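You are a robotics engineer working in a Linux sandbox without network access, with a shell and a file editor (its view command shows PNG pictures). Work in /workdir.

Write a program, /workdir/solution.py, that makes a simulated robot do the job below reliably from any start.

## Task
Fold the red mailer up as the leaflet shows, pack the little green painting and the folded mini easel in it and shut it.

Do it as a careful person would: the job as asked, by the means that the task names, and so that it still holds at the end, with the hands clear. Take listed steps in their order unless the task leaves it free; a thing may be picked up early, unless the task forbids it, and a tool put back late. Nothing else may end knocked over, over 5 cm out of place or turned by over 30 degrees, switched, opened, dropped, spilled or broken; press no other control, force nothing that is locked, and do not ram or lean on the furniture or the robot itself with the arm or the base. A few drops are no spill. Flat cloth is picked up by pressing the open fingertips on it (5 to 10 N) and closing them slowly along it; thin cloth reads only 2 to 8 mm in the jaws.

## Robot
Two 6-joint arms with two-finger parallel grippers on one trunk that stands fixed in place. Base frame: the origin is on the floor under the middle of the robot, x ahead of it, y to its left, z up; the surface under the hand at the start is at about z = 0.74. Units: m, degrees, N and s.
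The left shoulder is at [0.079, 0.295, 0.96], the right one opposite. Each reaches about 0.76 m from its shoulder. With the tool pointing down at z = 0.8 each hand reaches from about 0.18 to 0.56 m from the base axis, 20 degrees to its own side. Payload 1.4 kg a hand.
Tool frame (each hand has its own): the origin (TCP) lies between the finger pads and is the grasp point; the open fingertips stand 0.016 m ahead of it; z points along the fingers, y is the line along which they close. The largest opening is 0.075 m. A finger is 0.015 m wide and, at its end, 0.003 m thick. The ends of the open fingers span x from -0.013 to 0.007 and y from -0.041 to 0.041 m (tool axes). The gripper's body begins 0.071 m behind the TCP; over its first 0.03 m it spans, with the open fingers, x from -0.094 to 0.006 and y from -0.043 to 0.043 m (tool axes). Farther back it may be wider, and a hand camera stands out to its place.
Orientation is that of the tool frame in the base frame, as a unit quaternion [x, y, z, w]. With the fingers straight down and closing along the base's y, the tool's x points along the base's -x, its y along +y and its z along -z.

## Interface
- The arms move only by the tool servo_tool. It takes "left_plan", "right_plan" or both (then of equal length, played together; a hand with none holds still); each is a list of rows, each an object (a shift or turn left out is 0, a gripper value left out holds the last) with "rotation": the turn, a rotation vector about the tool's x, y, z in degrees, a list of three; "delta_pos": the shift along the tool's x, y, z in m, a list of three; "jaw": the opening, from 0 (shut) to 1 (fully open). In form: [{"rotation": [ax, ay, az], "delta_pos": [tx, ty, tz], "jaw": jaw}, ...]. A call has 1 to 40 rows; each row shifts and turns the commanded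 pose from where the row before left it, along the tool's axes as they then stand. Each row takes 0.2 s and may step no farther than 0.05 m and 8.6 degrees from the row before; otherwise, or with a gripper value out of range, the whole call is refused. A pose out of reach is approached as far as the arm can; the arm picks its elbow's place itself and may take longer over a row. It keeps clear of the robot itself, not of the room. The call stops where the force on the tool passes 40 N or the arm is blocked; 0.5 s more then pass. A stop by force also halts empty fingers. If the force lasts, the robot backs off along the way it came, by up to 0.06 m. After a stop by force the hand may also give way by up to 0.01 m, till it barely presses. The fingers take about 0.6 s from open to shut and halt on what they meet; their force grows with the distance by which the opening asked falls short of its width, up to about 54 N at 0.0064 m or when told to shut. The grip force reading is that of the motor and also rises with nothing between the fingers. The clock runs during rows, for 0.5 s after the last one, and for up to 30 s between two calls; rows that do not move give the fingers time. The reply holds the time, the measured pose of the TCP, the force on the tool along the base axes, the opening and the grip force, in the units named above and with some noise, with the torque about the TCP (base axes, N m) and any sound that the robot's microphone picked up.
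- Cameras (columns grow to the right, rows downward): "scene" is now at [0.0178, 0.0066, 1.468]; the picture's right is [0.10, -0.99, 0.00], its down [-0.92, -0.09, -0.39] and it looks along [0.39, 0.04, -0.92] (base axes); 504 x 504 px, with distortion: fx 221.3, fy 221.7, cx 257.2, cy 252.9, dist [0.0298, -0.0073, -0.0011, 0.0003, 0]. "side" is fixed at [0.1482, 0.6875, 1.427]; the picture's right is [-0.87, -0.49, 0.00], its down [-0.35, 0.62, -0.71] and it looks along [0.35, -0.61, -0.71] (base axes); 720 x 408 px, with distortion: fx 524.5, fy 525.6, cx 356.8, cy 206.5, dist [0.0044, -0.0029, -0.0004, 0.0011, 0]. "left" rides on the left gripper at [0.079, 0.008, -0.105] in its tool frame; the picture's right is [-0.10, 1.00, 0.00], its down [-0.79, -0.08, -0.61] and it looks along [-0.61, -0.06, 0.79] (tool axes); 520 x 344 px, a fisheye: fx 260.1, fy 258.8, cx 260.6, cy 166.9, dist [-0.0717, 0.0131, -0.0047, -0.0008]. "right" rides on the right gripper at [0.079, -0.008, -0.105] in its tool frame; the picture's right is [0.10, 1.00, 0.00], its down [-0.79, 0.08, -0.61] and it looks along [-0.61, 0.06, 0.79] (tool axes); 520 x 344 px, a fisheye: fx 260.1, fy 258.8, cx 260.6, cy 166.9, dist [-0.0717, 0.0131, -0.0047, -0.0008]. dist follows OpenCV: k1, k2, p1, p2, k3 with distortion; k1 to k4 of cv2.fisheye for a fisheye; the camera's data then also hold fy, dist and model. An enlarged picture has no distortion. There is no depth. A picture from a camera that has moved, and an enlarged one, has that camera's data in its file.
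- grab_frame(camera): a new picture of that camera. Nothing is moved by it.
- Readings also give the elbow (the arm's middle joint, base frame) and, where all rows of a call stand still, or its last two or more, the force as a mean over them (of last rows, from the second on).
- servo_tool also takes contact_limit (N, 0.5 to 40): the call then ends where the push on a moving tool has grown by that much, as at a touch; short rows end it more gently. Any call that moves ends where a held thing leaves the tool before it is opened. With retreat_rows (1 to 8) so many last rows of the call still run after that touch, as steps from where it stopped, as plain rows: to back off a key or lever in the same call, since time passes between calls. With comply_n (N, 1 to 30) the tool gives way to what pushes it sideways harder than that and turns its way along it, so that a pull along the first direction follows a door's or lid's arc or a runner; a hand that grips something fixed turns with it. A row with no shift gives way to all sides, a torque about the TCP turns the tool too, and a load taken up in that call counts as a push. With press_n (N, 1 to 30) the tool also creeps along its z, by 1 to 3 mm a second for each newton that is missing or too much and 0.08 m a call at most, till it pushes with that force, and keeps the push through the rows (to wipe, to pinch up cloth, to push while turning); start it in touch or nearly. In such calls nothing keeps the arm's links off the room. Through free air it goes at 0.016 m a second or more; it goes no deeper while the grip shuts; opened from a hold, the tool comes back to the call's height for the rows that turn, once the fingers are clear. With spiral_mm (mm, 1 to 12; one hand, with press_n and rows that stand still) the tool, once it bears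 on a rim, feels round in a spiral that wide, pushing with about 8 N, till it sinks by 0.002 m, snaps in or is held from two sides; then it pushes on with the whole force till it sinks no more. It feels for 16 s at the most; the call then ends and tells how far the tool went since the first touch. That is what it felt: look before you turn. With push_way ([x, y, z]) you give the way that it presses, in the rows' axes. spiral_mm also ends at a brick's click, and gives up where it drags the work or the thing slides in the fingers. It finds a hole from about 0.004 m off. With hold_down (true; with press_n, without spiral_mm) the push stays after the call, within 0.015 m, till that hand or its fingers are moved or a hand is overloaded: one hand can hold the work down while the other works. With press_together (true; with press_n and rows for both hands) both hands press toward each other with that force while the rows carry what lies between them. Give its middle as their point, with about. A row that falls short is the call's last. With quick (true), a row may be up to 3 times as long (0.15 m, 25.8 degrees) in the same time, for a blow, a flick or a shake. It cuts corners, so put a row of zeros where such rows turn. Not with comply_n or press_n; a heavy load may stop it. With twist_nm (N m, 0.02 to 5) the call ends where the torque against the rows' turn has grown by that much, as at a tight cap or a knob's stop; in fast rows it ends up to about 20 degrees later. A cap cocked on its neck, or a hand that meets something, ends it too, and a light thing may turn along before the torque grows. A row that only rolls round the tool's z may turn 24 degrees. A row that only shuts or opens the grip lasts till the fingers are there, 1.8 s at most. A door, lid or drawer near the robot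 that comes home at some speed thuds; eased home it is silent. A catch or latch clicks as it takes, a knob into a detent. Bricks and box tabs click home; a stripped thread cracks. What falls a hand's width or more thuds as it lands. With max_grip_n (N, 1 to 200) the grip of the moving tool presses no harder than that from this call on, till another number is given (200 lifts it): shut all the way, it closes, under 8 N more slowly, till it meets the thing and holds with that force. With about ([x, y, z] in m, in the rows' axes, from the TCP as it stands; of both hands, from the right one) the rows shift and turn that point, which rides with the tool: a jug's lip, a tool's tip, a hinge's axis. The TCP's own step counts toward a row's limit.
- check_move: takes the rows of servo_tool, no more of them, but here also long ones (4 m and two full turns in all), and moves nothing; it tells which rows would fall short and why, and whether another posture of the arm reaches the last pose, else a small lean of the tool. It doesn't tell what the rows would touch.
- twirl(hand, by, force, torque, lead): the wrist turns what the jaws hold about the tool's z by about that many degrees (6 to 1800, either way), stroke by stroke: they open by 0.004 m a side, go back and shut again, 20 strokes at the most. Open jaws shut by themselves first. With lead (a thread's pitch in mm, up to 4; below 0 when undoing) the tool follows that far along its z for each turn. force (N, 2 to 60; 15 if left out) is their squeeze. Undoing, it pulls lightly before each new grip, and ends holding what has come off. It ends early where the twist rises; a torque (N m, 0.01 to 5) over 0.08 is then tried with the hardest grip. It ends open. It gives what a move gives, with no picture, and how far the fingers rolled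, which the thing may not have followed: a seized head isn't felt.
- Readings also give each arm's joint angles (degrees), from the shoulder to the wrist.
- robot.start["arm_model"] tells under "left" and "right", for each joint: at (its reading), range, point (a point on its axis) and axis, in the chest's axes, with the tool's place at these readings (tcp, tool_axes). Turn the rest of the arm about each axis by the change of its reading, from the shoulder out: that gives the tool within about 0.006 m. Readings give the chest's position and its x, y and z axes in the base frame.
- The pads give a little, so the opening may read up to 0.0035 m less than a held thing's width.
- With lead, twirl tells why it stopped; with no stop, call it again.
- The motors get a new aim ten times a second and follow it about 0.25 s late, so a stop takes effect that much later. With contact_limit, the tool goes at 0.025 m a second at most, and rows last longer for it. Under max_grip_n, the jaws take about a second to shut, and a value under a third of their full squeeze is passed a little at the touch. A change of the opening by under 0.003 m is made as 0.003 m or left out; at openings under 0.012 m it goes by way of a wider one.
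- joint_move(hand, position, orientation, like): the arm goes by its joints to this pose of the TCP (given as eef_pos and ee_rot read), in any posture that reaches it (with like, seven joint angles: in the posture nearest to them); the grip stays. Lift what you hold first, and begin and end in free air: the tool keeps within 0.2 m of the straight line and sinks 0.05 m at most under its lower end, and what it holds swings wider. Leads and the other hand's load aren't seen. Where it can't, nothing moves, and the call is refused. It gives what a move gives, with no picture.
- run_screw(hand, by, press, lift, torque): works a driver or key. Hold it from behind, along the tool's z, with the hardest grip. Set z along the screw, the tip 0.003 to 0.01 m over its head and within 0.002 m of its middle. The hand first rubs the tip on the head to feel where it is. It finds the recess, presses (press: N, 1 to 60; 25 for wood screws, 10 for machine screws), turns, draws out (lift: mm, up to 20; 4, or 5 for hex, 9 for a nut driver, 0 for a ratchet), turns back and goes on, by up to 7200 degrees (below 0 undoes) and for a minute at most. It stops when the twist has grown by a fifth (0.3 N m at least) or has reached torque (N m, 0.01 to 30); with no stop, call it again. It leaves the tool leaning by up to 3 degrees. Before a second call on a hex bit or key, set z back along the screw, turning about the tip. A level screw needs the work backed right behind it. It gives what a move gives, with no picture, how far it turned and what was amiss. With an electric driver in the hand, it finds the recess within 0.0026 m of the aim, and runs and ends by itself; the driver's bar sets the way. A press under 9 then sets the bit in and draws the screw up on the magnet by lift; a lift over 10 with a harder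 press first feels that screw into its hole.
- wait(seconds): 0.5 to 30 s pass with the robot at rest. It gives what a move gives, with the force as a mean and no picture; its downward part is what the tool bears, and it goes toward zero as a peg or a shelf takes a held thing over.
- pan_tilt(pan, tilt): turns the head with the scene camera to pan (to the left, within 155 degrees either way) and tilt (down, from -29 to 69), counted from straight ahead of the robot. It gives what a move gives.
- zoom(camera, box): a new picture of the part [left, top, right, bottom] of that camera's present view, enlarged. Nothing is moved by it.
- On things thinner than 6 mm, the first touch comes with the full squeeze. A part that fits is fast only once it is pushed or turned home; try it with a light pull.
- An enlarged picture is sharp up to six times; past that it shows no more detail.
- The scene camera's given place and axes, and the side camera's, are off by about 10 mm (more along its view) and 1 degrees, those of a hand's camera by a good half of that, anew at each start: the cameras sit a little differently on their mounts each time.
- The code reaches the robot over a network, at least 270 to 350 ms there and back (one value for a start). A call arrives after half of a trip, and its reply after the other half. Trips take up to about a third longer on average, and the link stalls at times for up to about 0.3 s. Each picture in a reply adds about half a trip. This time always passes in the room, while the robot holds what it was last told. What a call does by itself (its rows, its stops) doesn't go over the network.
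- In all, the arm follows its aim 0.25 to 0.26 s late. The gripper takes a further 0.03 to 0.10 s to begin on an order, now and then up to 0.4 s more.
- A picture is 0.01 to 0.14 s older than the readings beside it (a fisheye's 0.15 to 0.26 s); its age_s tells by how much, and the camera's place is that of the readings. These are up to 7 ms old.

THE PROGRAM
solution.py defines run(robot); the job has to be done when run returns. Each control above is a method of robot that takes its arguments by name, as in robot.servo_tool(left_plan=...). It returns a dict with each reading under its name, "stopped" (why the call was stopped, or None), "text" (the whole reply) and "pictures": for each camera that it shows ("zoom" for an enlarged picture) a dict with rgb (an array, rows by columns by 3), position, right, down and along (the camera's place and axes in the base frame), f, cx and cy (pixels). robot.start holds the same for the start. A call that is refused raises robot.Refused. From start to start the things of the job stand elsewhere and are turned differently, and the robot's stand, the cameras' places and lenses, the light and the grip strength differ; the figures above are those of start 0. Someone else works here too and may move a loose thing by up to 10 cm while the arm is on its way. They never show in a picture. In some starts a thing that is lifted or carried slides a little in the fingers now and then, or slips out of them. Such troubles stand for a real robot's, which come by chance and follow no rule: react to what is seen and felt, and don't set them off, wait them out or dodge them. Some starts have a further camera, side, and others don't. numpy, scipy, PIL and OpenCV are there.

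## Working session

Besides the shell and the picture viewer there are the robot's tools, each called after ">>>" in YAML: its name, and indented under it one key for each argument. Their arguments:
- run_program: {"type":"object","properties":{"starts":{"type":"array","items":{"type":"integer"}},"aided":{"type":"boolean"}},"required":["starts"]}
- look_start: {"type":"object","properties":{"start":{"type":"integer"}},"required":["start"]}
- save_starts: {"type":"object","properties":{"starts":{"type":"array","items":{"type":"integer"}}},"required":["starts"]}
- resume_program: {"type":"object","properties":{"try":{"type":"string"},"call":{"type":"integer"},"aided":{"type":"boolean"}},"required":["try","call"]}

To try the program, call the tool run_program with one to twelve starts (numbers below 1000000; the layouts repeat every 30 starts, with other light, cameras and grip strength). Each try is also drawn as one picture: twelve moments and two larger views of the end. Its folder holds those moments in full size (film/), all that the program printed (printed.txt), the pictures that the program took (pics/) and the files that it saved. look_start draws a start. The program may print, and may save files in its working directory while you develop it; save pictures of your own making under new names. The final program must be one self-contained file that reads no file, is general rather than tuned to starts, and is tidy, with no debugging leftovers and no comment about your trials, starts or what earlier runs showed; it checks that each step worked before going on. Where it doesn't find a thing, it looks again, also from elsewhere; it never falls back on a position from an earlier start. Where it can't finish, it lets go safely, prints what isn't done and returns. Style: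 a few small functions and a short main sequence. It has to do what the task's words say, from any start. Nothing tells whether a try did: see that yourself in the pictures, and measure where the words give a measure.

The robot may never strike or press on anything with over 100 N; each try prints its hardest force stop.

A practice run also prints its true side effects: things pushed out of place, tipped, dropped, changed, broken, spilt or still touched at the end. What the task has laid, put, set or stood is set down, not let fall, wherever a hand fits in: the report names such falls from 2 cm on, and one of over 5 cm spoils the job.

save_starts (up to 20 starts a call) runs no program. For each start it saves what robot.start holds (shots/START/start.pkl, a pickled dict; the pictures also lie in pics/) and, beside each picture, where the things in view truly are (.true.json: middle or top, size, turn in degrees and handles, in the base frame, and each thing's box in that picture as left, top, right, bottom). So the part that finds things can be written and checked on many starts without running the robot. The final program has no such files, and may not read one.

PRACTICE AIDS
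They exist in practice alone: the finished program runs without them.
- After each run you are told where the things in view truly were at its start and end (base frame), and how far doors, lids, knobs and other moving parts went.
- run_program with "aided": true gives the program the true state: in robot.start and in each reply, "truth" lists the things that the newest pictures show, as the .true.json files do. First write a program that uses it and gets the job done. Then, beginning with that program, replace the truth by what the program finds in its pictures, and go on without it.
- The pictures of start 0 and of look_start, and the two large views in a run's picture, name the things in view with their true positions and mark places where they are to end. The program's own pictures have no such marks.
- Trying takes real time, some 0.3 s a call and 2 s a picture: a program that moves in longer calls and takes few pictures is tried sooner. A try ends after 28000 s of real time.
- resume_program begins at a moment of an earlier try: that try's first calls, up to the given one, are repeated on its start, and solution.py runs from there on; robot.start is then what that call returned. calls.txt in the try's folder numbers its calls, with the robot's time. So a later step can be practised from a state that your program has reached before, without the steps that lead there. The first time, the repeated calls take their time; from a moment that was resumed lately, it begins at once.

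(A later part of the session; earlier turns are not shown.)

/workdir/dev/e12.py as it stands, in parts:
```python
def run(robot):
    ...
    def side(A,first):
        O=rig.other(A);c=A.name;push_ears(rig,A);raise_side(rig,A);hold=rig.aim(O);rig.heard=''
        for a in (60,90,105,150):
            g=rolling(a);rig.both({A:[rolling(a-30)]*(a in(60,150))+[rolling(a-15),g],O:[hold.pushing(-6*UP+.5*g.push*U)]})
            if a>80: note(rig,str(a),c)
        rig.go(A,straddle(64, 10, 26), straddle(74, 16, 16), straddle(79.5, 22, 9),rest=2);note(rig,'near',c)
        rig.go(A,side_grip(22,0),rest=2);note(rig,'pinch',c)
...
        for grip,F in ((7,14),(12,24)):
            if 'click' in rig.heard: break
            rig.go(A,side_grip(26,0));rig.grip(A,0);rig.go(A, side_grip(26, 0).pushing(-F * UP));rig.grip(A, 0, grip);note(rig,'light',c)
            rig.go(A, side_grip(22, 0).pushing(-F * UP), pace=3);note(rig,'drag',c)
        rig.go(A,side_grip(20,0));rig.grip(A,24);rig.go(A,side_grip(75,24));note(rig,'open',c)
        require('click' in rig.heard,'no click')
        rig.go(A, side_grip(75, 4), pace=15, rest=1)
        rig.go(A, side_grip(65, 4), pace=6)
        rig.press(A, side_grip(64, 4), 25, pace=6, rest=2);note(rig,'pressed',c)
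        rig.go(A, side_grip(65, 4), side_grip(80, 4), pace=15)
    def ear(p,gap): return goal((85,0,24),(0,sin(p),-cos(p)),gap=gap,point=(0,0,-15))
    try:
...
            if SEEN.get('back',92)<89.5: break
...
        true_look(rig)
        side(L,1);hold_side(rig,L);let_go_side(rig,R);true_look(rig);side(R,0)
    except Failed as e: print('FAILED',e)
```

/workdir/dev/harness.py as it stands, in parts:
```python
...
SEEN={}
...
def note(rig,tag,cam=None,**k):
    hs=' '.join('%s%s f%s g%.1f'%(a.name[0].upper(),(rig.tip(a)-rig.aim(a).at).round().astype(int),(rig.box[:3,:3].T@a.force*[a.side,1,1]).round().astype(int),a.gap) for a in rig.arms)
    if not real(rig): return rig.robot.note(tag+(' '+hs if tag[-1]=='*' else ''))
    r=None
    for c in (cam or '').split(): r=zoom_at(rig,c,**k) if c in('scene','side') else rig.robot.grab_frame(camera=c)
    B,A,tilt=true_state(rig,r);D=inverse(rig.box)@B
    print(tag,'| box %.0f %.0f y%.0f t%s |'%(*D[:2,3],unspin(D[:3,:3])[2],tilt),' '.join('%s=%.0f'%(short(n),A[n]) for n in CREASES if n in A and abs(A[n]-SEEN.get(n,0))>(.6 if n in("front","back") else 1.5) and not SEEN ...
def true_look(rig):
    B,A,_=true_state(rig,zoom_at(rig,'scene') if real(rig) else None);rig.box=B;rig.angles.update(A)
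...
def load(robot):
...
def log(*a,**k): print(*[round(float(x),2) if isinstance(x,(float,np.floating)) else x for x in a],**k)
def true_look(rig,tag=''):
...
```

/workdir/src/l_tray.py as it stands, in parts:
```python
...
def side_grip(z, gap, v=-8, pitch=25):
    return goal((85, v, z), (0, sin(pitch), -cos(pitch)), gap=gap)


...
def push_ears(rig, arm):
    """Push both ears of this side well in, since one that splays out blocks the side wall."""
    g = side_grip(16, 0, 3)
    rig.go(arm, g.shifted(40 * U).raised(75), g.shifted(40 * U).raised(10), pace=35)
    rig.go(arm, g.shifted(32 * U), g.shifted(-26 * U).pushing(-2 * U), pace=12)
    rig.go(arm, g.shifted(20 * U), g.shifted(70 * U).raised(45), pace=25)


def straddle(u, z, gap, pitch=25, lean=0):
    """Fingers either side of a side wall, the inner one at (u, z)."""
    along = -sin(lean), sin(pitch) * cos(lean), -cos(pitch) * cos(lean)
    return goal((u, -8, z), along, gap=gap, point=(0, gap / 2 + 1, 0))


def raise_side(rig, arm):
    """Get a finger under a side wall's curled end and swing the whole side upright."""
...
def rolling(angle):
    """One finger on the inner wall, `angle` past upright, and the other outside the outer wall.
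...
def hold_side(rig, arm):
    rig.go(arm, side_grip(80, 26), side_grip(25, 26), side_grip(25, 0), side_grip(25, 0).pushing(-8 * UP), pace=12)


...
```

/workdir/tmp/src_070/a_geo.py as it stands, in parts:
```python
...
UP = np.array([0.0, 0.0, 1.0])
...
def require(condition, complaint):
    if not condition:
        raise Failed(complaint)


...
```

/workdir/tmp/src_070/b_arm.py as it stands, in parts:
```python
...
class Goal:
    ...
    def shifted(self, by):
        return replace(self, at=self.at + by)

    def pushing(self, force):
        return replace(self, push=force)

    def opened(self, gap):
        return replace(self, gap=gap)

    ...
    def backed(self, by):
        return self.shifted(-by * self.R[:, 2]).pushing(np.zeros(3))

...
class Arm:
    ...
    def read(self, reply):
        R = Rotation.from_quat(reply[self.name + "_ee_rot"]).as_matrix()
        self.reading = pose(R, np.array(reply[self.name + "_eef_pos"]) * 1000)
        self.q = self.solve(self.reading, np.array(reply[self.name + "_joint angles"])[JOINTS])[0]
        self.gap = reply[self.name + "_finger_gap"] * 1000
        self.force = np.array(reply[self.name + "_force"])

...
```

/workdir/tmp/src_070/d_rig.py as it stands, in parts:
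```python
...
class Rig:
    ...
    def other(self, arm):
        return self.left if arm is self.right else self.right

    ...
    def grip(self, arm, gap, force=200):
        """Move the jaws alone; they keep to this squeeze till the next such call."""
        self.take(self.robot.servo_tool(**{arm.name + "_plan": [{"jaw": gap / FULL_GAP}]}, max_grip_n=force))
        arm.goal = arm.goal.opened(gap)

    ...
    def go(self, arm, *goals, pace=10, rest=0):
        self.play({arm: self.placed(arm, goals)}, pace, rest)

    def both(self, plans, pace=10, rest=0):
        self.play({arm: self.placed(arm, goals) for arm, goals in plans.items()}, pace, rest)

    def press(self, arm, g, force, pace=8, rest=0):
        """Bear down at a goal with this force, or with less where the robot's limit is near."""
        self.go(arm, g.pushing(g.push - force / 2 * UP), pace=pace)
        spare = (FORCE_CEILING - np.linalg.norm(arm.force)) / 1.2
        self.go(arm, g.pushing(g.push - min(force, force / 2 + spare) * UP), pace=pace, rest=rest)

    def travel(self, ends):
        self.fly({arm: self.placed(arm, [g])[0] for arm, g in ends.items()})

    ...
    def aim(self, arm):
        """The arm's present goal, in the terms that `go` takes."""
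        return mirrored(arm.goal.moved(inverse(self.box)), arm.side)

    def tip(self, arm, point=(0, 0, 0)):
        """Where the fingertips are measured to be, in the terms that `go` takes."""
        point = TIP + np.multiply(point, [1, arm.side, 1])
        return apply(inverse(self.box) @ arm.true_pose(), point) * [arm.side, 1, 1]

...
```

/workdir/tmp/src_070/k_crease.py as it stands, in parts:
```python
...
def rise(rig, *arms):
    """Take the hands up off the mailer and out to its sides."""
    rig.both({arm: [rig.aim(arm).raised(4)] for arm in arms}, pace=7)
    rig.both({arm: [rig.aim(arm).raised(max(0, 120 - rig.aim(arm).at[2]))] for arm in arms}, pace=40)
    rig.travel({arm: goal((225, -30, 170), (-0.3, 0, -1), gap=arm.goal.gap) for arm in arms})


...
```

```bash
cd /workdir; python3 - <<'E'
s=open('dev/e12.py').read()
a=s.index('        g=ear(25,44)');b=s.index('        true_look(rig)\n')
s=s[:a]+'''        g=ear(32,44);rig.travel({R: g.backed(70).shifted(4 * U)});rig.go(R, g.shifted(4 * U), pace=12)
        h=rig.aim(L);z0=rig.tip(L,(6,0,-22))[2];log(h.push);note(rig,'pressed','right')
        for k in (.7,.55,.4,.3,.2,.1):
            rig.go(L,h.pushing(h.push*k),pace=5);note(rig,'k%.2f dz%.1f'%(k,rig.tip(L,(6,0,-22))[2]-z0),'right')
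            if SEEN.get('back',92)<89.5: break
        rig.go(R, g.opened(0), rest=3);rig.go(R, g.opened(0).pushing(-6 * UP))
        rise(rig,L);note(rig,'p','right')
'''+s[b:]
s=s.replace('-12*UP+.5','-6*UP+.5').replace("        for grip,F in","        rig.go(O,hold.pushing(-24*UP));note(rig,'closed',c)\n        for grip,F in").replace("rig.go(A, side_grip(22, 0).pushing(-F * UP));","rig.go(A,side_grip(26,0));rig.grip(A,0);rig.go(A, side_grip(26, 0).pushing(-F * UP));").replace("side_grip(17, 0)","side_grip(22, 0)")
open('dev/e12.py','w').write(s)
E
./mk2 dev/e12.py
```

```text
(no output)
```

>>> resume_program:
  try: "070_start5"
  call: 275
  aided: true

```text
start 5: the program ran to its end; ended at 691 s after 33 calls; force stops 1, the hardest at 51 N; side effects: mailer right back ear is still touched; mailer left inner is still touched; picture: runs/080_start5/film.png
truly, at the start (base frame, m): red mailer middle [0.384, 0.215, 0.741], turned -75.0 degrees; little green painting middle [0.294, -0.011, 0.748], turned -44.0 degrees; red mailer inside top [0.388, 0.216, 0.743], turned -75.0 degrees; folded mini easel middle [0.467, -0.094, 0.749], turned -11.0 degrees; red mailer front wall middle [0.302, 0.192, 0.741], turned to 0.0 degrees (shut 90.0, open 0.0); red mailer left front ear middle [0.274, 0.299, 0.741], turned to -0.0 degrees (shut 90.0, open 0.0); red mailer left outer wall middle [0.353, 0.329, 0.741], turned to -0.0 degrees (shut 90.0, open 0.0); red mailer right front ear middle [0.332, 0.087, 0.741], turned to -0.0 degrees (shut 90.0, open 0.0); red mailer left wall top middle [0.344, 0.361, 0.741], turned to 0.0 degrees (shut 90.0, open 0.0); red mailer back wall middle [0.468, 0.238, 0.741], turned to -0.0 degrees (shut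 90.0, open 0.0); red mailer right outer wall middle [0.416, 0.101, 0.741], turned to -0.0 degrees (shut 90.0, open 0.0); red mailer left back ear middle [0.437, 0.344, 0.741], turned to 0.0 degrees (shut 90.0, open 0.0); red mailer left inner wall middle [0.336, 0.392, 0.741], turned to 0.0 degrees (shut 90.0, open 0.0); red mailer right wall top middle [0.424, 0.07, 0.741], turned to 0.0 degrees (shut 90.0, open 0.0); red mailer right back ear middle [0.495, 0.132, 0.741], turned to 0.0 degrees (shut 90.0, open 0.0); poured clock face middle [0.565, -0.585, 0.788], turned -90.0 degrees
truly, at the end (base frame, m): red mailer middle [0.42, -0.01, 0.741], turned -86.0 degrees; little green painting middle [0.41, -0.409, 0.748], turned -108.0 degrees; red mailer inside top [0.424, -0.009, 0.743], turned -86.0 degrees; folded mini easel middle [0.402, -0.32, 0.749], turned -94.0 degrees; red mailer left wall top middle [0.414, 0.077, 0.804], turned to 10.7 degrees (shut 90.0, open 0.0); red mailer right back ear middle [0.458, -0.089, 0.77], turned to 96.8 degrees (shut 90.0, open 0.0); red mailer right outer wall middle [0.428, -0.127, 0.742], turned to 0.4 degrees (shut 90.0, open 0.0); red mailer left inner wall middle [0.416, 0.047, 0.813], turned to 67.3 degrees (shut 90.0, open 0.0); red mailer left outer wall middle [0.414, 0.078, 0.771], turned to 91.1 degrees (shut 90.0, open 0.0); red mailer right front ear middle [0.372, -0.098, 0.779], turned to 89.5 degrees (shut 90.0, open 0.0); red mailer left front ear middle [0.36, 0.07, 0.779], turned to 92.2 degrees (shut 90.0, open 0.0); red mailer left back ear middle [0.449, 0.068, 0.77], turned to 111.4 degrees (shut 90.0, open 0.0); red mailer left lid wing middle [0.474, 0.093, 0.856], turned to -1.4 degrees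 (shut 90.0, open 0.0); red mailer right wall top middle [0.431, -0.16, 0.742], turned to 1.6 degrees (shut 90.0, open 0.0); red mailer back wall middle [0.477, -0.006, 0.771], turned to 89.0 degrees (shut 90.0, open 0.0); red mailer right inner wall middle [0.433, -0.192, 0.749], turned to 10.9 degrees (shut 90.0, open 0.0)
truly, parts that move: red mailer front wall turns from 90 (shut) to 0 (open) degrees: 0 at the start, 0 to 88.7 on the way, 50 at the end; red mailer left front ear turns from 90 (shut) to 0 (open) degrees: -0 at the start, -0 to 93 on the way, 92.2 at the end; red mailer left outer wall turns from 90 (shut) to 0 (open) degrees: -0 at the start, -0 to 91.3 on the way, 91.1 at the end; red mailer right front ear turns from 90 (shut) to 0 (open) degrees: -0 at the start, -0 to 89.6 on the way, 89.5 at the end; red mailer left wall top turns from 90 (shut) to 0 (open) degrees: 0 at the start, 0 to 18.7 on the way, 10.7 at the end; red mailer back wall turns from 90 (shut) to 0 (open) degrees: -0 at the start, -0 to 92.4 on the way, 89 at the end; red mailer right outer wall turns from 90 (shut) to 0 (open) degrees: -0 at the start, -0 to 0.4 on the way, 0.4 at the end; red mailer left back ear turns from 90 (shut) to 0 (open) degrees: 0 at the start, 0 to 130.6 on the way, 111.4 at the end
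[ -0.  -3. -26.]
pressed | box -5 3 y1 t0 | front=89 back=92 rfe=75 rbe=91 rt=2 ri=11 lfe=91 lbe=82 lw=-2 lt=2 | R[1 0 0] f[ 0 -1  1] g44.5 L[ 3 -3 -8] f[ 0  0 19] g61.5
k0.70 dz2.9 | box -5 3 y1 t0 | front=88 | R[0 1 1] f[ 1 -2  1] g44.5 L[ 2 -1 -5] f[ 0  4 12] g61.5
k0.55 dz3.7 | box -5 3 y1 t0 | front=87 | R[0 1 1] f[ 1 -1  2] g44.5 L[ 1  0 -4] f[1 1 9] g61.9
k0.40 dz5.1 | box -5 3 y1 t0 | front=86 back=90 lbe=79 | R[-1  3  2] f[ 2 -2  0] g44.5 L[ 2  0 -3] f[-1  3  7] g61.7
k0.30 dz5.5 | box -5 3 y1 t0 | front=85 | R[-2  3  2] f[ 1 -1  1] g44.5 L[ 2  0 -2] f[-1  0  4] g61.9
k0.20 dz6.6 | box -5 3 y1 t0 | front=84 back=89 lfe=88 lbe=77 | R[-2  3  2] f[ 2 -2  1] g44.5 L[ 1 -1 -1] f[-1  1  2] g61.9
p | box -4 3 y1 t0 | front=51 back=88 rfe=90 lfe=84 lbe=74 | R[0 2 0] f[ 0 -1  7] g2.0 L[-1 -1  0] f[ 1 -3  0] g61.5
 | box 1 -0 y-0 t0 | rfe=90 back=88 front=51 lid=-0 lbe=74 lfe=84 | g 2.0 61.5 f 8 20
90 | box 1 -3 y5 t0 | rbe=95 lfe=93 lbe=117 lo=91 lt=11 li=56 | R[-1  2  0] f[ 2 -2  8] g2.0 L[-2 -5  4] f[11 -7 26] g54.2
105 | box 1 -2 y5 t0 | lbe=118 li=62 | R[1 3 0] f[ 2 -2  5] g2.0 L[ 0 -6  5] f[12 -8 32] g54.4
   >> stopped in row 4 (left hand): the force on the tool passed its limit at 51 N (the readings are from after the stop); the commanded pose is now the measured one
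FAILED stopped in row 4 (left hand): the force on the tool passed its limit at 51 N (the readings are from after the stop); the commanded pose is now the measured one
```

```bash
cd /workdir; cat > dev/e12.py <<'E'
def run(robot):
    rig=load(robot);L,R=rig.left,rig.right
    def side(A,first):
        O=rig.other(A);c=A.name;push_ears(rig,A);note(rig,'pushed',c);raise_side(rig,A);hold=rig.aim(O);rig.heard=''
        for a in (60,90,105,150):
            g=rolling(a);rig.both({A:[rolling(a-30)]*(a in(60,150))+[rolling(a-15),g],O:[hold.pushing(hold.push*(1 if a==60 else .4) if first else -12*UP+.5*g.push*U)]})
            note(rig,str(a),c)
        rig.go(A,straddle(64, 10, 26), straddle(74, 18, 16), straddle(79.5, 26, 9),rest=2);note(rig,'near',c)
        rig.go(O,hold);note(rig,'closed',c)
        for grip,F in ((7,14),(14,24)):
            if 'click' in rig.heard: break
            rig.go(A,side_grip(28,9));rig.grip(A,0);rig.go(A, side_grip(28, 0).pushing(-F * UP));note(rig,'load',c);rig.grip(A, 0, grip)
            rig.go(A, side_grip(24, 0).pushing(-F * UP), pace=3);note(rig,'drag',c)
        rig.go(A,side_grip(20,0));rig.grip(A,24);rig.go(A,side_grip(75,24));note(rig,'open',c)
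        require('click' in rig.heard,'no click')
        rig.go(A, side_grip(75, 4), pace=15, rest=1)
        rig.go(A, side_grip(65, 4), pace=6)
        rig.press(A, side_grip(64, 4), 25, pace=6, rest=2);note(rig,'pressed',c)
        rig.go(A, side_grip(65, 4), side_grip(80, 4), pace=15)
    try:
        rig.go(L,rig.aim(L).shifted(-5*U),pace=3);note(rig,'in','right')
        side(R,1);hold_side(rig,R);rise(rig,L);true_look(rig);side(L,0)
    except Failed as e: print('FAILED',e)
E
./mk2 dev/e12.py
```

```text
(no output)
```

>>> resume_program:
  try: "070_start5"
  call: 275
  aided: true

```text
start 5: the program ran to its end; ended at 669 s after 16 calls; force stops 1, the hardest at 47 N; side effects: mailer front is still touched; mailer right inner is still touched; picture: runs/081_start5/film.png
truly, at the start (base frame, m): red mailer middle [0.384, 0.215, 0.741], turned -75.0 degrees; little green painting middle [0.294, -0.011, 0.748], turned -44.0 degrees; red mailer inside top [0.388, 0.216, 0.743], turned -75.0 degrees; folded mini easel middle [0.467, -0.094, 0.749], turned -11.0 degrees; red mailer front wall middle [0.302, 0.192, 0.741], turned to 0.0 degrees (shut 90.0, open 0.0); red mailer left front ear middle [0.274, 0.299, 0.741], turned to -0.0 degrees (shut 90.0, open 0.0); red mailer left outer wall middle [0.353, 0.329, 0.741], turned to -0.0 degrees (shut 90.0, open 0.0); red mailer right front ear middle [0.332, 0.087, 0.741], turned to -0.0 degrees (shut 90.0, open 0.0); red mailer left wall top middle [0.344, 0.361, 0.741], turned to 0.0 degrees (shut 90.0, open 0.0); red mailer back wall middle [0.468, 0.238, 0.741], turned to -0.0 degrees (shut 90.0, open 0.0); red mailer right outer wall middle [0.416, 0.101, 0.741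], turned to -0.0 degrees (shut 90.0, open 0.0); red mailer left back ear middle [0.437, 0.344, 0.741], turned to 0.0 degrees (shut 90.0, open 0.0); red mailer left inner wall middle [0.336, 0.392, 0.741], turned to 0.0 degrees (shut 90.0, open 0.0); red mailer right wall top middle [0.424, 0.07, 0.741], turned to 0.0 degrees (shut 90.0, open 0.0); red mailer right back ear middle [0.495, 0.132, 0.741], turned to 0.0 degrees (shut 90.0, open 0.0); poured clock face middle [0.565, -0.585, 0.788], turned -90.0 degrees
truly, at the end (base frame, m): red mailer middle [0.459, 0.062, 0.741], turned -83.0 degrees; little green painting middle [0.41, -0.409, 0.748], turned -108.0 degrees; red mailer inside top [0.463, 0.062, 0.743], turned -83.0 degrees; folded mini easel middle [0.399, -0.296, 0.749], turned -94.0 degrees; red mailer right wall top middle [0.469, -0.021, 0.803], turned to 37.5 degrees (shut 90.0, open 0.0); red mailer front wall middle [0.388, 0.054, 0.766], turned to 57.7 degrees (shut 90.0, open 0.0); red mailer right front ear middle [0.418, -0.025, 0.778], turned to 98.2 degrees (shut 90.0, open 0.0); red mailer right inner wall middle [0.465, 0.01, 0.804], turned to 53.6 degrees (shut 90.0, open 0.0); red mailer right outer wall middle [0.469, -0.024, 0.771], turned to 92.8 degrees (shut 90.0, open 0.0); red mailer left front ear middle [0.398, 0.146, 0.778], turned to 77.3 degrees (shut 90.0, open 0.0); red mailer right back ear middle [0.519, -0.01, 0.778], turned to 105.0 degrees (shut 90.0, open 0.0); red mailer left outer wall middle [0.446, 0.179, 0.742], turned to 0.9 degrees (shut 90.0, open 0.0); red mailer left back ear middle [0.5, 0.152, 0.779], turned to 90.8 degrees (shut 90.0, open 0.0); red mailer back wall middle [0.531, 0.07, 0.766],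 turned to 57.3 degrees (shut 90.0, open 0.0); red mailer left wall top middle [0.442, 0.212, 0.743], turned to 2.1 degrees (shut 90.0, open 0.0); red mailer right lid wing middle [0.59, -0.022, 0.837], turned to -1.4 degrees (shut 90.0, open 0.0)
truly, parts that move: red mailer front wall turns from 90 (shut) to 0 (open) degrees: 0 at the start, 0 to 88.7 on the way, 57.7 at the end; red mailer left front ear turns from 90 (shut) to 0 (open) degrees: -0 at the start, -0 to 92.5 on the way, 77.3 at the end; red mailer left outer wall turns from 90 (shut) to 0 (open) degrees: -0 at the start, -0 to 0.9 on the way, 0.9 at the end; red mailer right front ear turns from 90 (shut) to 0 (open) degrees: -0 at the start, -0 to 133.8 on the way, 98.2 at the end; red mailer left wall top turns from 90 (shut) to 0 (open) degrees: 0 at the start, 0 to 2.1 on the way, 2.1 at the end; red mailer back wall turns from 90 (shut) to 0 (open) degrees: -0 at the start, -0 to 92.4 on the way, 57.3 at the end; red mailer right outer wall turns from 90 (shut) to 0 (open) degrees: -0 at the start, -0 to 92.8 on the way, 92.8 at the end; red mailer left back ear turns from 90 (shut) to 0 (open) degrees: 0 at the start, 0 to 93.5 on the way, 90.8 at the end
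in | box -5 3 y1 t0 | front=87 back=92 lid=-4 rfe=75 rbe=91 lfe=92 lbe=90 lw=-2 lt=2 li=10 | R[0 1 0] f[ 0 -2 -1] g12.6 L[ 4 -4 -9] f[ 4 -1 23] g61.5
pushed | box -3 6 y3 t0 | rfe=90 rbe=95 rt=2 ri=11 lfe=82 | R[ 0  3 -1] f[-1  1 -1] g0.0 L[ 3 -3 -9] f[ 3 -3 21] g61.5
60 | box -4 5 y3 t0 | back=92 rfe=96 rbe=110 rw=-4 ro=91 rt=41 ri=27 lfe=77 lbe=93 | R[-1 -3 -2] f[ 8 -4  8] g54.6 L[ 2  0 -8] f[ 1 -2 20] g61.5
90 | box -4 5 y3 t0 | rbe=121 rw=-2 rt=35 ri=56 | R[ 4 -4  0] f[13 -6 27] g54.6 L[ 1  3 -4] f[ 0 -1  6] g61.7
105 | box -4 5 y3 t0 | rbe=132 rt=36 | R[ 6 -6  1] f[14 -6 33] g54.4 L[ 1  3 -4] f[-1  0  4] g61.7
   >> stopped in row 6 (right hand): the force on the tool passed its limit at 47 N (the readings are from after the stop); the commanded pose is now the measured one
FAILED stopped in row 6 (right hand): the force on the tool passed its limit at 47 N (the readings are from after the stop); the commanded pose is now the measured one
```

```bash
cd /workdir; ls; wc -l src/*.py dev/*.py; cat mk2; cat sv; cat last
```

```text
an1.py
an2.py
an3.py
an4.py
an5.py
an6.py
dev
geo.py
last
mk
mk2
mont.py
pics
px
pz
runs
shots
solution.py
src
st
start0
summ.py
sv
tmp
    87 src/a_geo.py
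   162 src/b_arm.py
    61 src/c_model.py
   126 src/d_rig.py
    49 src/e_cam.py
   177 src/f_track.py
    58 src/g_items.py
    93 src/h_survey.py
    99 src/i_goods.py
    68 src/j_drag.py
    80 src/k_crease.py
   111 src/l_tray.py
   104 src/m_lid.py
    31 dev/an_probe.py
    34 dev/an_probe2.py
    33 dev/an_probe3.py
    75 dev/base.py
    26 dev/cal0.py
    55 dev/chor0.py
   178 dev/chor_054.py
   175 dev/chor_065.py
   175 dev/chor_066.py
    25 dev/e1.py
    10 dev/e10.py
    13 dev/e11.py
    23 dev/e12.py
    30 dev/e2.py
    29 dev/e3.py
    29 dev/e4.py
    24 dev/e5.py
    26 dev/e6.py
    33 dev/e7.py
    31 dev/e8.py
    22 dev/e9.py
     5 dev/f1.py
    20 dev/f2.py
    21 dev/g1.py
    77 dev/harness.py
    34 dev/kin.py
     8 dev/log.py
    11 dev/mock.py
    13 dev/mont.py
    34 dev/rig0.py
    81 dev/rig1.py
   146 dev/sim.py
     5 dev/t1.py
    34 dev/v.py
    40 dev/vis0.py
  2881 total
#!/bin/sh
cd /workdir; cat src/*.py dev/harness.py "$@" > solution.py; python3 -c "exec(open('solution.py').read())"
#!/bin/sh
d=$(ls -d /workdir/runs/${1}* | tail -1); echo $d; cat $d/saved.txt | while read a n t; do echo -n "$n:$(grep " $t s wait" $d/calls.txt | cut -d' ' -f1) "; done; echo
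#!/bin/sh
# last N [cols] [width]
d=$(ls -d /workdir/runs/* | tail -1); python3 /workdir/dev/mont.py ${2:-3} ${3:-0} $(ls $d/pics/*.png | tail -$1); grep wait $d/calls.txt | tail -4
```

```bash
cd /workdir; cat src/a_geo.py src/b_arm.py src/c_model.py
```

```text
"""Fold the red mailer, pack the painting and the easel in it and shut it.

Lengths are in millimetres and angles in degrees. The mailer's own frame has its origin
under the middle of its base: u runs to its right wall, v to its lid and z up. Hand
motions are written for the right hand in that frame and mirrored for the left one.
"""
import re
from dataclasses import dataclass, replace
from functools import partial

import cv2
import numpy as np
from scipy.optimize import least_squares
from scipy.spatial import ConvexHull
from scipy.spatial.transform import Rotation

UP = np.array([0.0, 0.0, 1.0])


class Failed(Exception):
    """A step could not be done."""


def require(condition, complaint):
    if not condition:
        raise Failed(complaint)


# ---------------------------------------------------------------- geometry

def unit(v):
    v = np.asarray(v, float)
    return v / np.linalg.norm(v, axis=-1, keepdims=True).clip(1e-12)


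def cos(a):
    return np.cos(np.radians(a))


def sin(a):
    return np.sin(np.radians(a))


def wrap(a, period=360):
    return (a + period / 2) % period - period / 2


def ramp(x, none, full):
    return np.clip((x - none) / (full - none), 0, 1)


def spin(w):
    """Rotation matrix of a rotation vector in degrees."""
    return cv2.Rodrigues(np.radians(np.asarray(w, float)))[0]


def unspin(R):
    return Rotation.from_matrix(R).as_rotvec(degrees=True)


def pose(R=np.eye(3), p=(0, 0, 0)):
    T = np.eye(4)
    T[:3, :3], T[:3, 3] = R, p
    return T


def planar(x, y, yaw, z=0.0):
    return pose(spin(UP * yaw), (x, y, z))


def inverse(T):
    return pose(T[:3, :3].T, -T[:3, :3].T @ T[:3, 3])


def apply(T, points):
    return np.asarray(points, float) @ T[:3, :3].T + T[:3, 3]


def axes(z, x):
    """Right-handed axes with this z, and x as near to the given one as it can be."""
    z, x = unit(z), np.asarray(x, float)
    x = unit(x - z * (x @ z))
    return np.stack([x, np.cross(z, x), z], 1)


def yaw_of(T):
    return np.degrees(np.arctan2(T[1, 0], T[0, 0]))
# ---------------------------------------------------------------- arms

JOINTS = [0, 1, 3, 4, 5, 6]
STIFFNESS = np.radians([450e3, 330e3, 330e3, 20e3, 18e3, 10e3])    # N mm per degree
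FRICTION_LAG = np.array([0.0, 0.25, 0.25, 0.5, 0.5, 0.8])
TIP = np.array([0.0, 0.0, 16.0])
FULL_GAP = 75.0
STAND_EDGE = np.array([150.0, 790.0])


@dataclass
class Goal:
    """A place for the point between the fingertips, with the force that it is to exert."""
    at: np.ndarray
    R: np.ndarray
    push: np.ndarray
    gap: float

    def moved(self, T):
        return Goal(apply(T, self.at), T[:3, :3] @ self.R, T[:3, :3] @ self.push, self.gap)

    def shifted(self, by):
        return replace(self, at=self.at + by)

    def pushing(self, force):
        return replace(self, push=force)

    def opened(self, gap):
        return replace(self, gap=gap)

    def raised(self, by):
        return self.shifted(by * UP).pushing(np.zeros(3))

    def backed(self, by):
        return self.shifted(-by * self.R[:, 2]).pushing(np.zeros(3))

    def toward(self, other, t):
        R = self.R @ spin(t * unspin(self.R.T @ other.R))
        return Goal(self.at + t * (other.at - self.at), R, self.push + t * (other.push - self.push),
                    self.gap + t * (other.gap - self.gap))


def goal(at, z=(0, 0, -1), x=(0, -1, 0), push=(0, 0, 0), gap=0.0, point=(0, 0, 0)):
    """Fingers along z, camera toward x, and `point` (tool axes, from the tips) at `at`."""
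    R = axes(z, x)
    return Goal(np.asarray(at, float) - R @ np.asarray(point, float), R, np.asarray(push, float), gap)


class Arm:
    """Kinematics of one arm, and what is known of the errors in its readings."""

    def __init__(self, name, start):
        model = start["arm_model"][name]
        chest = pose(np.array(start["chest axes"]).T, np.array(start["chest position"]) * 1000)
        self.name, self.side = name, 1 if name == "right" else -1
        self.zero = np.array(model["at"])[JOINTS]
        self.limits = np.array(model["range"])[JOINTS].T
        self.points = apply(chest, np.array(model["point"])[JOINTS] * 1000)
        self.axes = unit(np.array(model["axis"])[JOINTS]) @ chest[:3, :3].T
        tool = Rotation.from_matrix(np.array(model["tool_axes"]).T).as_matrix()
        self.tool = chest @ pose(tool, np.array(model["tcp"]) * 1000)
        self.offsets, self.shift, self.lag, self.effort = np.zeros(6), np.zeros(3), np.zeros(6), 1.0
        self.read(start)
        self.anchor()
        self.mount = inverse(self.reading) @ View(start["pictures"][name]).pose

    def bearing(self, point):
        x, y = point[:2] - self.points[0][:2]
        return np.degrees(np.arctan2(y, x))

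    def chain(self, q):
        """Tool pose, joint axes and joint points at the joint angles q."""
        R, p, joint_axes, joint_points = np.eye(3), np.zeros(3), [], []
        for axis, point, angle in zip(self.axes, self.points, q - self.zero):
            joint_axes.append(R @ axis)
            joint_points.append(R @ point + p)
            turn = spin(axis * angle)
            p, R = p + R @ (point - turn @ point), R @ turn
        return pose(R, p) @ self.tool, np.array(joint_axes), np.array(joint_points)

    def solve(self, target, q):
        """Joint angles for a tool pose, from the guess q, and whether they reach it."""
        for _ in range(40):
            T, joint_axes, joint_points = self.chain(q)
            miss = np.r_[target[:3, 3] - T[:3, 3], 3 * unspin(target[:3, :3] @ T[:3, :3].T)]
            if np.abs(miss).max() < 0.03:
                break
            J = np.vstack([np.radians(np.cross(joint_axes, T[:3, 3] - joint_points)).T, 3 * joint_axes.T])
            step = np.linalg.solve(J.T @ J + 0.003 * np.eye(6), J.T @ miss)
            q = np.clip(q + step * min(1, 20 / np.abs(step).max()), *self.limits)
        return q, np.linalg.norm(miss) < 1

    def posture(self, g, guess=(0, 40, 100, 45, 90, 0)):
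        """True joint angles that put the fingers at a goal in the base frame."""
        return self.solve(pose(g.R, g.at - g.R @ TIP - self.shift), np.array(guess, float))

    def reaches(self, *goals):
        """Whether the arm gets there with its elbow bent and its camera clear of the robot's stand."""
        for q, reached in map(self.posture, goals):
            clearance = np.linalg.norm(((self.chain(q)[0] @ self.mount)[[0, 2], 3] - STAND_EDGE).clip(0))
            if not reached or np.abs(q - self.limits).min() < 5 or q[2] < 37 or clearance < 65:
                return False
        return True

    def read(self, reply):
        R = Rotation.from_quat(reply[self.name + "_ee_rot"]).as_matrix()
        self.reading = pose(R, np.array(reply[self.name + "_eef_pos"]) * 1000)
        self.q = self.solve(self.reading, np.array(reply[self.name + "_joint angles"])[JOINTS])[0]
        self.gap = reply[self.name + "_finger_gap"] * 1000
        self.force = np.array(reply[self.name + "_force"])

    def true_pose(self, q=None):
        return pose(p=self.shift) @ self.chain((self.q if q is None else q) + self.offsets)[0]

    def anchor(self, gap=FULL_GAP):
        """Take the measured pose as the commanded one, as the robot does after a stop."""
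        T = self.true_pose()
        self.command, self.aimed, self.adrift = self.reading, self.q + self.offsets, True
        self.goal = Goal(apply(T, TIP), T[:3, :3], np.zeros(3), gap)

    def row(self, g):
        """The servo row to a nearby goal, allowing for the joints' give and friction."""
        q, reached = self.posture(g, self.aimed)
        if not reached:
            raise Failed(f"the {self.name} hand cannot reach {g.at.round()}")
        T, joint_axes, joint_points = self.chain(q)
        torque = np.cross(joint_axes, apply(T, TIP) - joint_points) @ g.push * self.effort
        self.lag = np.clip(self.lag + 2 * (q - self.aimed), -FRICTION_LAG, FRICTION_LAG)
        sent = np.clip(q + torque / STIFFNESS + self.lag - self.offsets, self.limits[0] + 0.5, self.limits[1] - 0.5)
        command = self.chain(sent)[0]
        step = inverse(self.command) @ command
        self.command, self.aimed, self.goal = command, q, g
        return {"delta_pos": (step[:3, 3] / 1000).tolist(), "rotation": unspin(step[:3, :3]).tolist(),
                "jaw": float(np.clip(g.gap / FULL_GAP, 0, 1))}

    def detour(self, first, last):
        """Goals from one to another through free air, with the wrist turning the way that it can."""
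        start = self.posture(first, self.aimed)[0]
        end, reached = self.posture(last)
        if not reached:
            raise Failed(f"the {self.name} hand cannot reach {last.at.round()}")
        goals = []
        for t in np.linspace(0, 1, 9)[1:-1]:
            q = start + t * (end - start)
            T = pose(p=self.shift) @ self.chain(q)[0]
            g = replace(first.toward(last, t), R=T[:3, :3])
            T = pose(p=self.shift) @ self.chain(np.clip(self.posture(g, q)[0], *(self.limits + [[2], [-2]])))[0]
            goals.append(replace(g, at=apply(T, TIP), R=T[:3, :3]))
        return goals + [last]

    def path(self, goals, pace):
        """Goals no farther apart than `pace` along straight lines through the given ones."""
        path, last = [], self.goal
        for g in goals:
            turn = np.linalg.norm(unspin(last.R.T @ g.R))
            length = np.linalg.norm(g.at - last.at) + 1.5 * np.linalg.norm(g.push - last.push)
            n = int(max(length / pace, turn / min(5.5, pace / 2), abs(g.gap - last.gap) / min(20, 2 * pace))) + 1
            path += [last.toward(g, (i + 1) / n) for i in range(n)]
            last = g
        return path


# ---------------------------------------------------------------- the mailer

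CARD = 2.8
BLANK_MIDDLE = np.array([0.0, 54.0, 0.0])
GYRATION = 145.0


@dataclass
class Panel:
    """A flat part of the blank: its outline, and the crease that joins it to its parent."""
    parent: str
    pivot: tuple
    outward: tuple
    outline: np.ndarray


def blank_panels():
    def both_halves(half):
        half = np.array(half, float)
        return np.vstack([half, half[::-1] * [-1, 1]])

    ear = np.array([(85, 59.5), (134, 59.5), (137, 63), (137, 98), (112, 112), (85, 113.5)])
    wing = np.array([(77.5, 117), (92, 122), (106, 134), (117, 148), (127, 165), (127, 201), (77.5, 218)])
    flap = [(72.5, 225), (72.5, 256), (70.8, 264.4), (66.1, 271.6), (58.9, 276.3), (50.5, 278)]
    panels = {
        "base": Panel("", (0, 0), (0, 0), both_halves([(88.2, -56.5), (88.2, 56.5)])),
        "front": Panel("base", (0, -56.5), (0, -1), both_halves([(4, -105.8), (9, -110), (10.5, -115.5), (85, -115.5), (85, -56.5)])),
        "back": Panel("base", (0, 56.5), (0, 1), both_halves([(85, 56.5), (85, 115.7)])),
        "lid": Panel("back", (0, 115.7), (0, 1), both_halves([(77.5, 115.7), (77.5, 225)])),
        "flap": Panel("lid", (0, 225), (0, 1), both_halves(flap)),
    }
    for side, s in (("right", 1), ("left", -1)):
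        for name, parent, crease, outline in (
                ("front ear", "front", 85, ear[::-1] * [1, -1]),
                ("back ear", "back", 85, ear),
                ("wing", "lid", 77.5, wing),
                ("outer", "base", 88.2, [(88.2, -57.3), (147.2, -57.3), (147.2, 57.3), (88.2, 57.3)]),
                ("top", side + " outer", 147.2, [(147.2, -53.5), (154, -53.5), (154, 53.5), (147.2, 53.5)]),
                ("inner", side + " top", 154, [(154, -53.5), (210.5, -50.5), (210.5, 50.5), (154, 53.5)])):
            panels[f"{side} {name}"] = Panel(parent, (s * crease, 0), (s, 0), (np.array(outline) * [s, 1])[::s])
    return panels


PANELS = blank_panels()
CREASES = list(PANELS)[1:]


def hinged(pivot, outward, angle):
    R, pivot = spin(np.array([outward[1], -outward[0], 0]) * angle), np.array([*pivot, CARD / 2])
    return pose(R, pivot - R @ pivot)


def folded(angles):
    """For each panel, the transform from the flat blank to its place at these crease angles.

    The angle of the base tells how far the whole has rocked over onto its back wall."""
    places = {"base": hinged(PANELS["back"].pivot, (0, -1), angles.get("base", 0))}
    for name in CREASES:
        panel = PANELS[name]
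        places[name] = places[panel.parent] @ hinged(panel.pivot, panel.outward, angles[name])
    return places
```

```bash
cd /workdir; cat src/d_rig.py
```

```text
# ---------------------------------------------------------------- moving

FORCE_CEILING = 30.0


def mirrored(g, side):
    flip = np.array([side, 1, 1])
    return Goal(g.at * flip, g.R * flip[:, None] * [1, side, 1], g.push * flip, g.gap)


class Rig:
    """The robot, and what is known of the mailer: its frame `box` and its crease angles."""

    def __init__(self, robot):
        self.robot = robot
        self.right, self.left = self.arms = [Arm(name, robot.start) for name in ("right", "left")]
        self.box, self.angles = np.eye(4), dict.fromkeys(CREASES, 0.0)
        self.head, self.correction, self.tints = robot.start["pictures"]["scene"], np.eye(4), {}
        self.heard = ""

    def other(self, arm):
        return self.left if arm is self.right else self.right

    def take(self, reply):
        for arm in self.arms:
            arm.read(reply)
        self.heard += reply["text"]
        return reply

    def send(self, paths):
        """Play one call's worth of goals, and return why the robot stopped, if it did."""
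        before = {arm: vars(arm).copy() for arm in paths}
        try:
            rows = {arm.name + "_plan": [arm.row(g) for g in path] for arm, path in paths.items()}
            reply = self.take(self.robot.servo_tool(**rows))
        except (Failed, self.robot.Refused) as error:
            for arm, state in before.items():
                vars(arm).update(state)
            raise Failed(str(error)) from error
        for arm in paths:
            arm.adrift |= "out of reach" in reply["text"]
        short = max(map(float, re.findall(r"short by (\d+\.\d+) m", reply["text"])), default=0)
        return reply["stopped"] or ("a hand cannot get where it should" if short > 0.012 else None)

    def play(self, plans, pace, rest=0, patience=2):
        """Take the arms through their goals (base frame) together, then stand for `rest` rows."""
        paths = {arm: arm.path(goals, pace) for arm, goals in plans.items()}
        length = max(map(len, paths.values())) + rest
        paths = {arm: path + path[-1:] * (length - len(path)) for arm, path in paths.items()}
        for first in range(0, length, 40):
            stop = self.send({arm: path[first:first + 40] for arm, path in paths.items()})
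            if stop:
                row = min(first + min(map(int, re.findall(r"row (\d+)", stop)), default=1), length) - 1
                self.regain({arm: paths[arm][row] if arm in paths else arm.goal for arm in self.arms}, stop, patience)
                self.play({arm: path[row:] for arm, path in paths.items()}, pace, 0, patience - 1)
                return

    def regain(self, goals, stop, patience):
        """Take up the pushes that a stop has ended, more gently, unless a hand has run into something."""
        for arm, g in goals.items():
            arm.anchor(g.gap)
            arm.effort *= 0.8 if "force" in stop and arm.name in stop else 1
        pressing = any(arm.name in stop and np.linalg.norm(g.push) > 5 for arm, g in goals.items())
        require(patience and (pressing or "held thing" in stop), stop)
        self.play({arm: [g] for arm, g in goals.items()}, 12, patience=0)

    def grip(self, arm, gap, force=200):
        """Move the jaws alone; they keep to this squeeze till the next such call."""
        self.take(self.robot.servo_tool(**{arm.name + "_plan": [{"jaw": gap / FULL_GAP}]}, max_grip_n=force))
        arm.goal = arm.goal.opened(gap)

    def placed(self, arm, goals):
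        return [mirrored(g, arm.side).moved(self.box) for g in goals]

    def go(self, arm, *goals, pace=10, rest=0):
        self.play({arm: self.placed(arm, goals)}, pace, rest)

    def both(self, plans, pace=10, rest=0):
        self.play({arm: self.placed(arm, goals) for arm, goals in plans.items()}, pace, rest)

    def press(self, arm, g, force, pace=8, rest=0):
        """Bear down at a goal with this force, or with less where the robot's limit is near."""
        self.go(arm, g.pushing(g.push - force / 2 * UP), pace=pace)
        spare = (FORCE_CEILING - np.linalg.norm(arm.force)) / 1.2
        self.go(arm, g.pushing(g.push - min(force, force / 2 + spare) * UP), pace=pace, rest=rest)

    def travel(self, ends):
        self.fly({arm: self.placed(arm, [g])[0] for arm, g in ends.items()})

    def fly(self, ends, rest=0):
        """Take the arms through free air to these goals (base frame)."""
        self.play({arm: arm.detour(arm.goal, g) for arm, g in ends.items()}, 40, rest)
        for arm in ends:
            if arm.adrift or np.linalg.norm(apply(arm.true_pose(), TIP) - arm.goal.at) > 6:
                self.reset(arm)

    def reset(self, arm):
        """Send the commanded pose outright, since rows only say how it changes."""
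        self.take(self.robot.joint_move(
            hand=arm.name, position=(arm.command[:3, 3] / 1000).tolist(), like=np.insert(arm.q, 2, 0).tolist(),
            orientation=Rotation.from_matrix(arm.command[:3, :3]).as_quat().tolist()))
        arm.adrift, arm.effort = False, 1.0

    def aim(self, arm):
        """The arm's present goal, in the terms that `go` takes."""
        return mirrored(arm.goal.moved(inverse(self.box)), arm.side)

    def tip(self, arm, point=(0, 0, 0)):
        """Where the fingertips are measured to be, in the terms that `go` takes."""
        point = TIP + np.multiply(point, [1, arm.side, 1])
        return apply(inverse(self.box) @ arm.true_pose(), point) * [arm.side, 1, 1]

    def picture(self, camera):
        return self.robot.grab_frame(camera=camera)["pictures"][camera]

    def overhead(self, centre, half):
        """An enlarged view from the head of a square of the table."""
        corners = View(self.head, self.correction).pixels(level_grid(centre, half, half)).reshape(-1, 2)
        corners = corners.clip(0, self.head["rgb"].shape[1::-1])
        reply = self.robot.zoom(camera="scene", box=[*corners.min(0).tolist(), *corners.max(0).tolist()])
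        return View(reply["pictures"]["zoom"], self.correction)

    def hand_view(self, arm):
        view = View(self.picture(arm.name))
        view.pose = arm.true_pose() @ arm.mount
        return view
```

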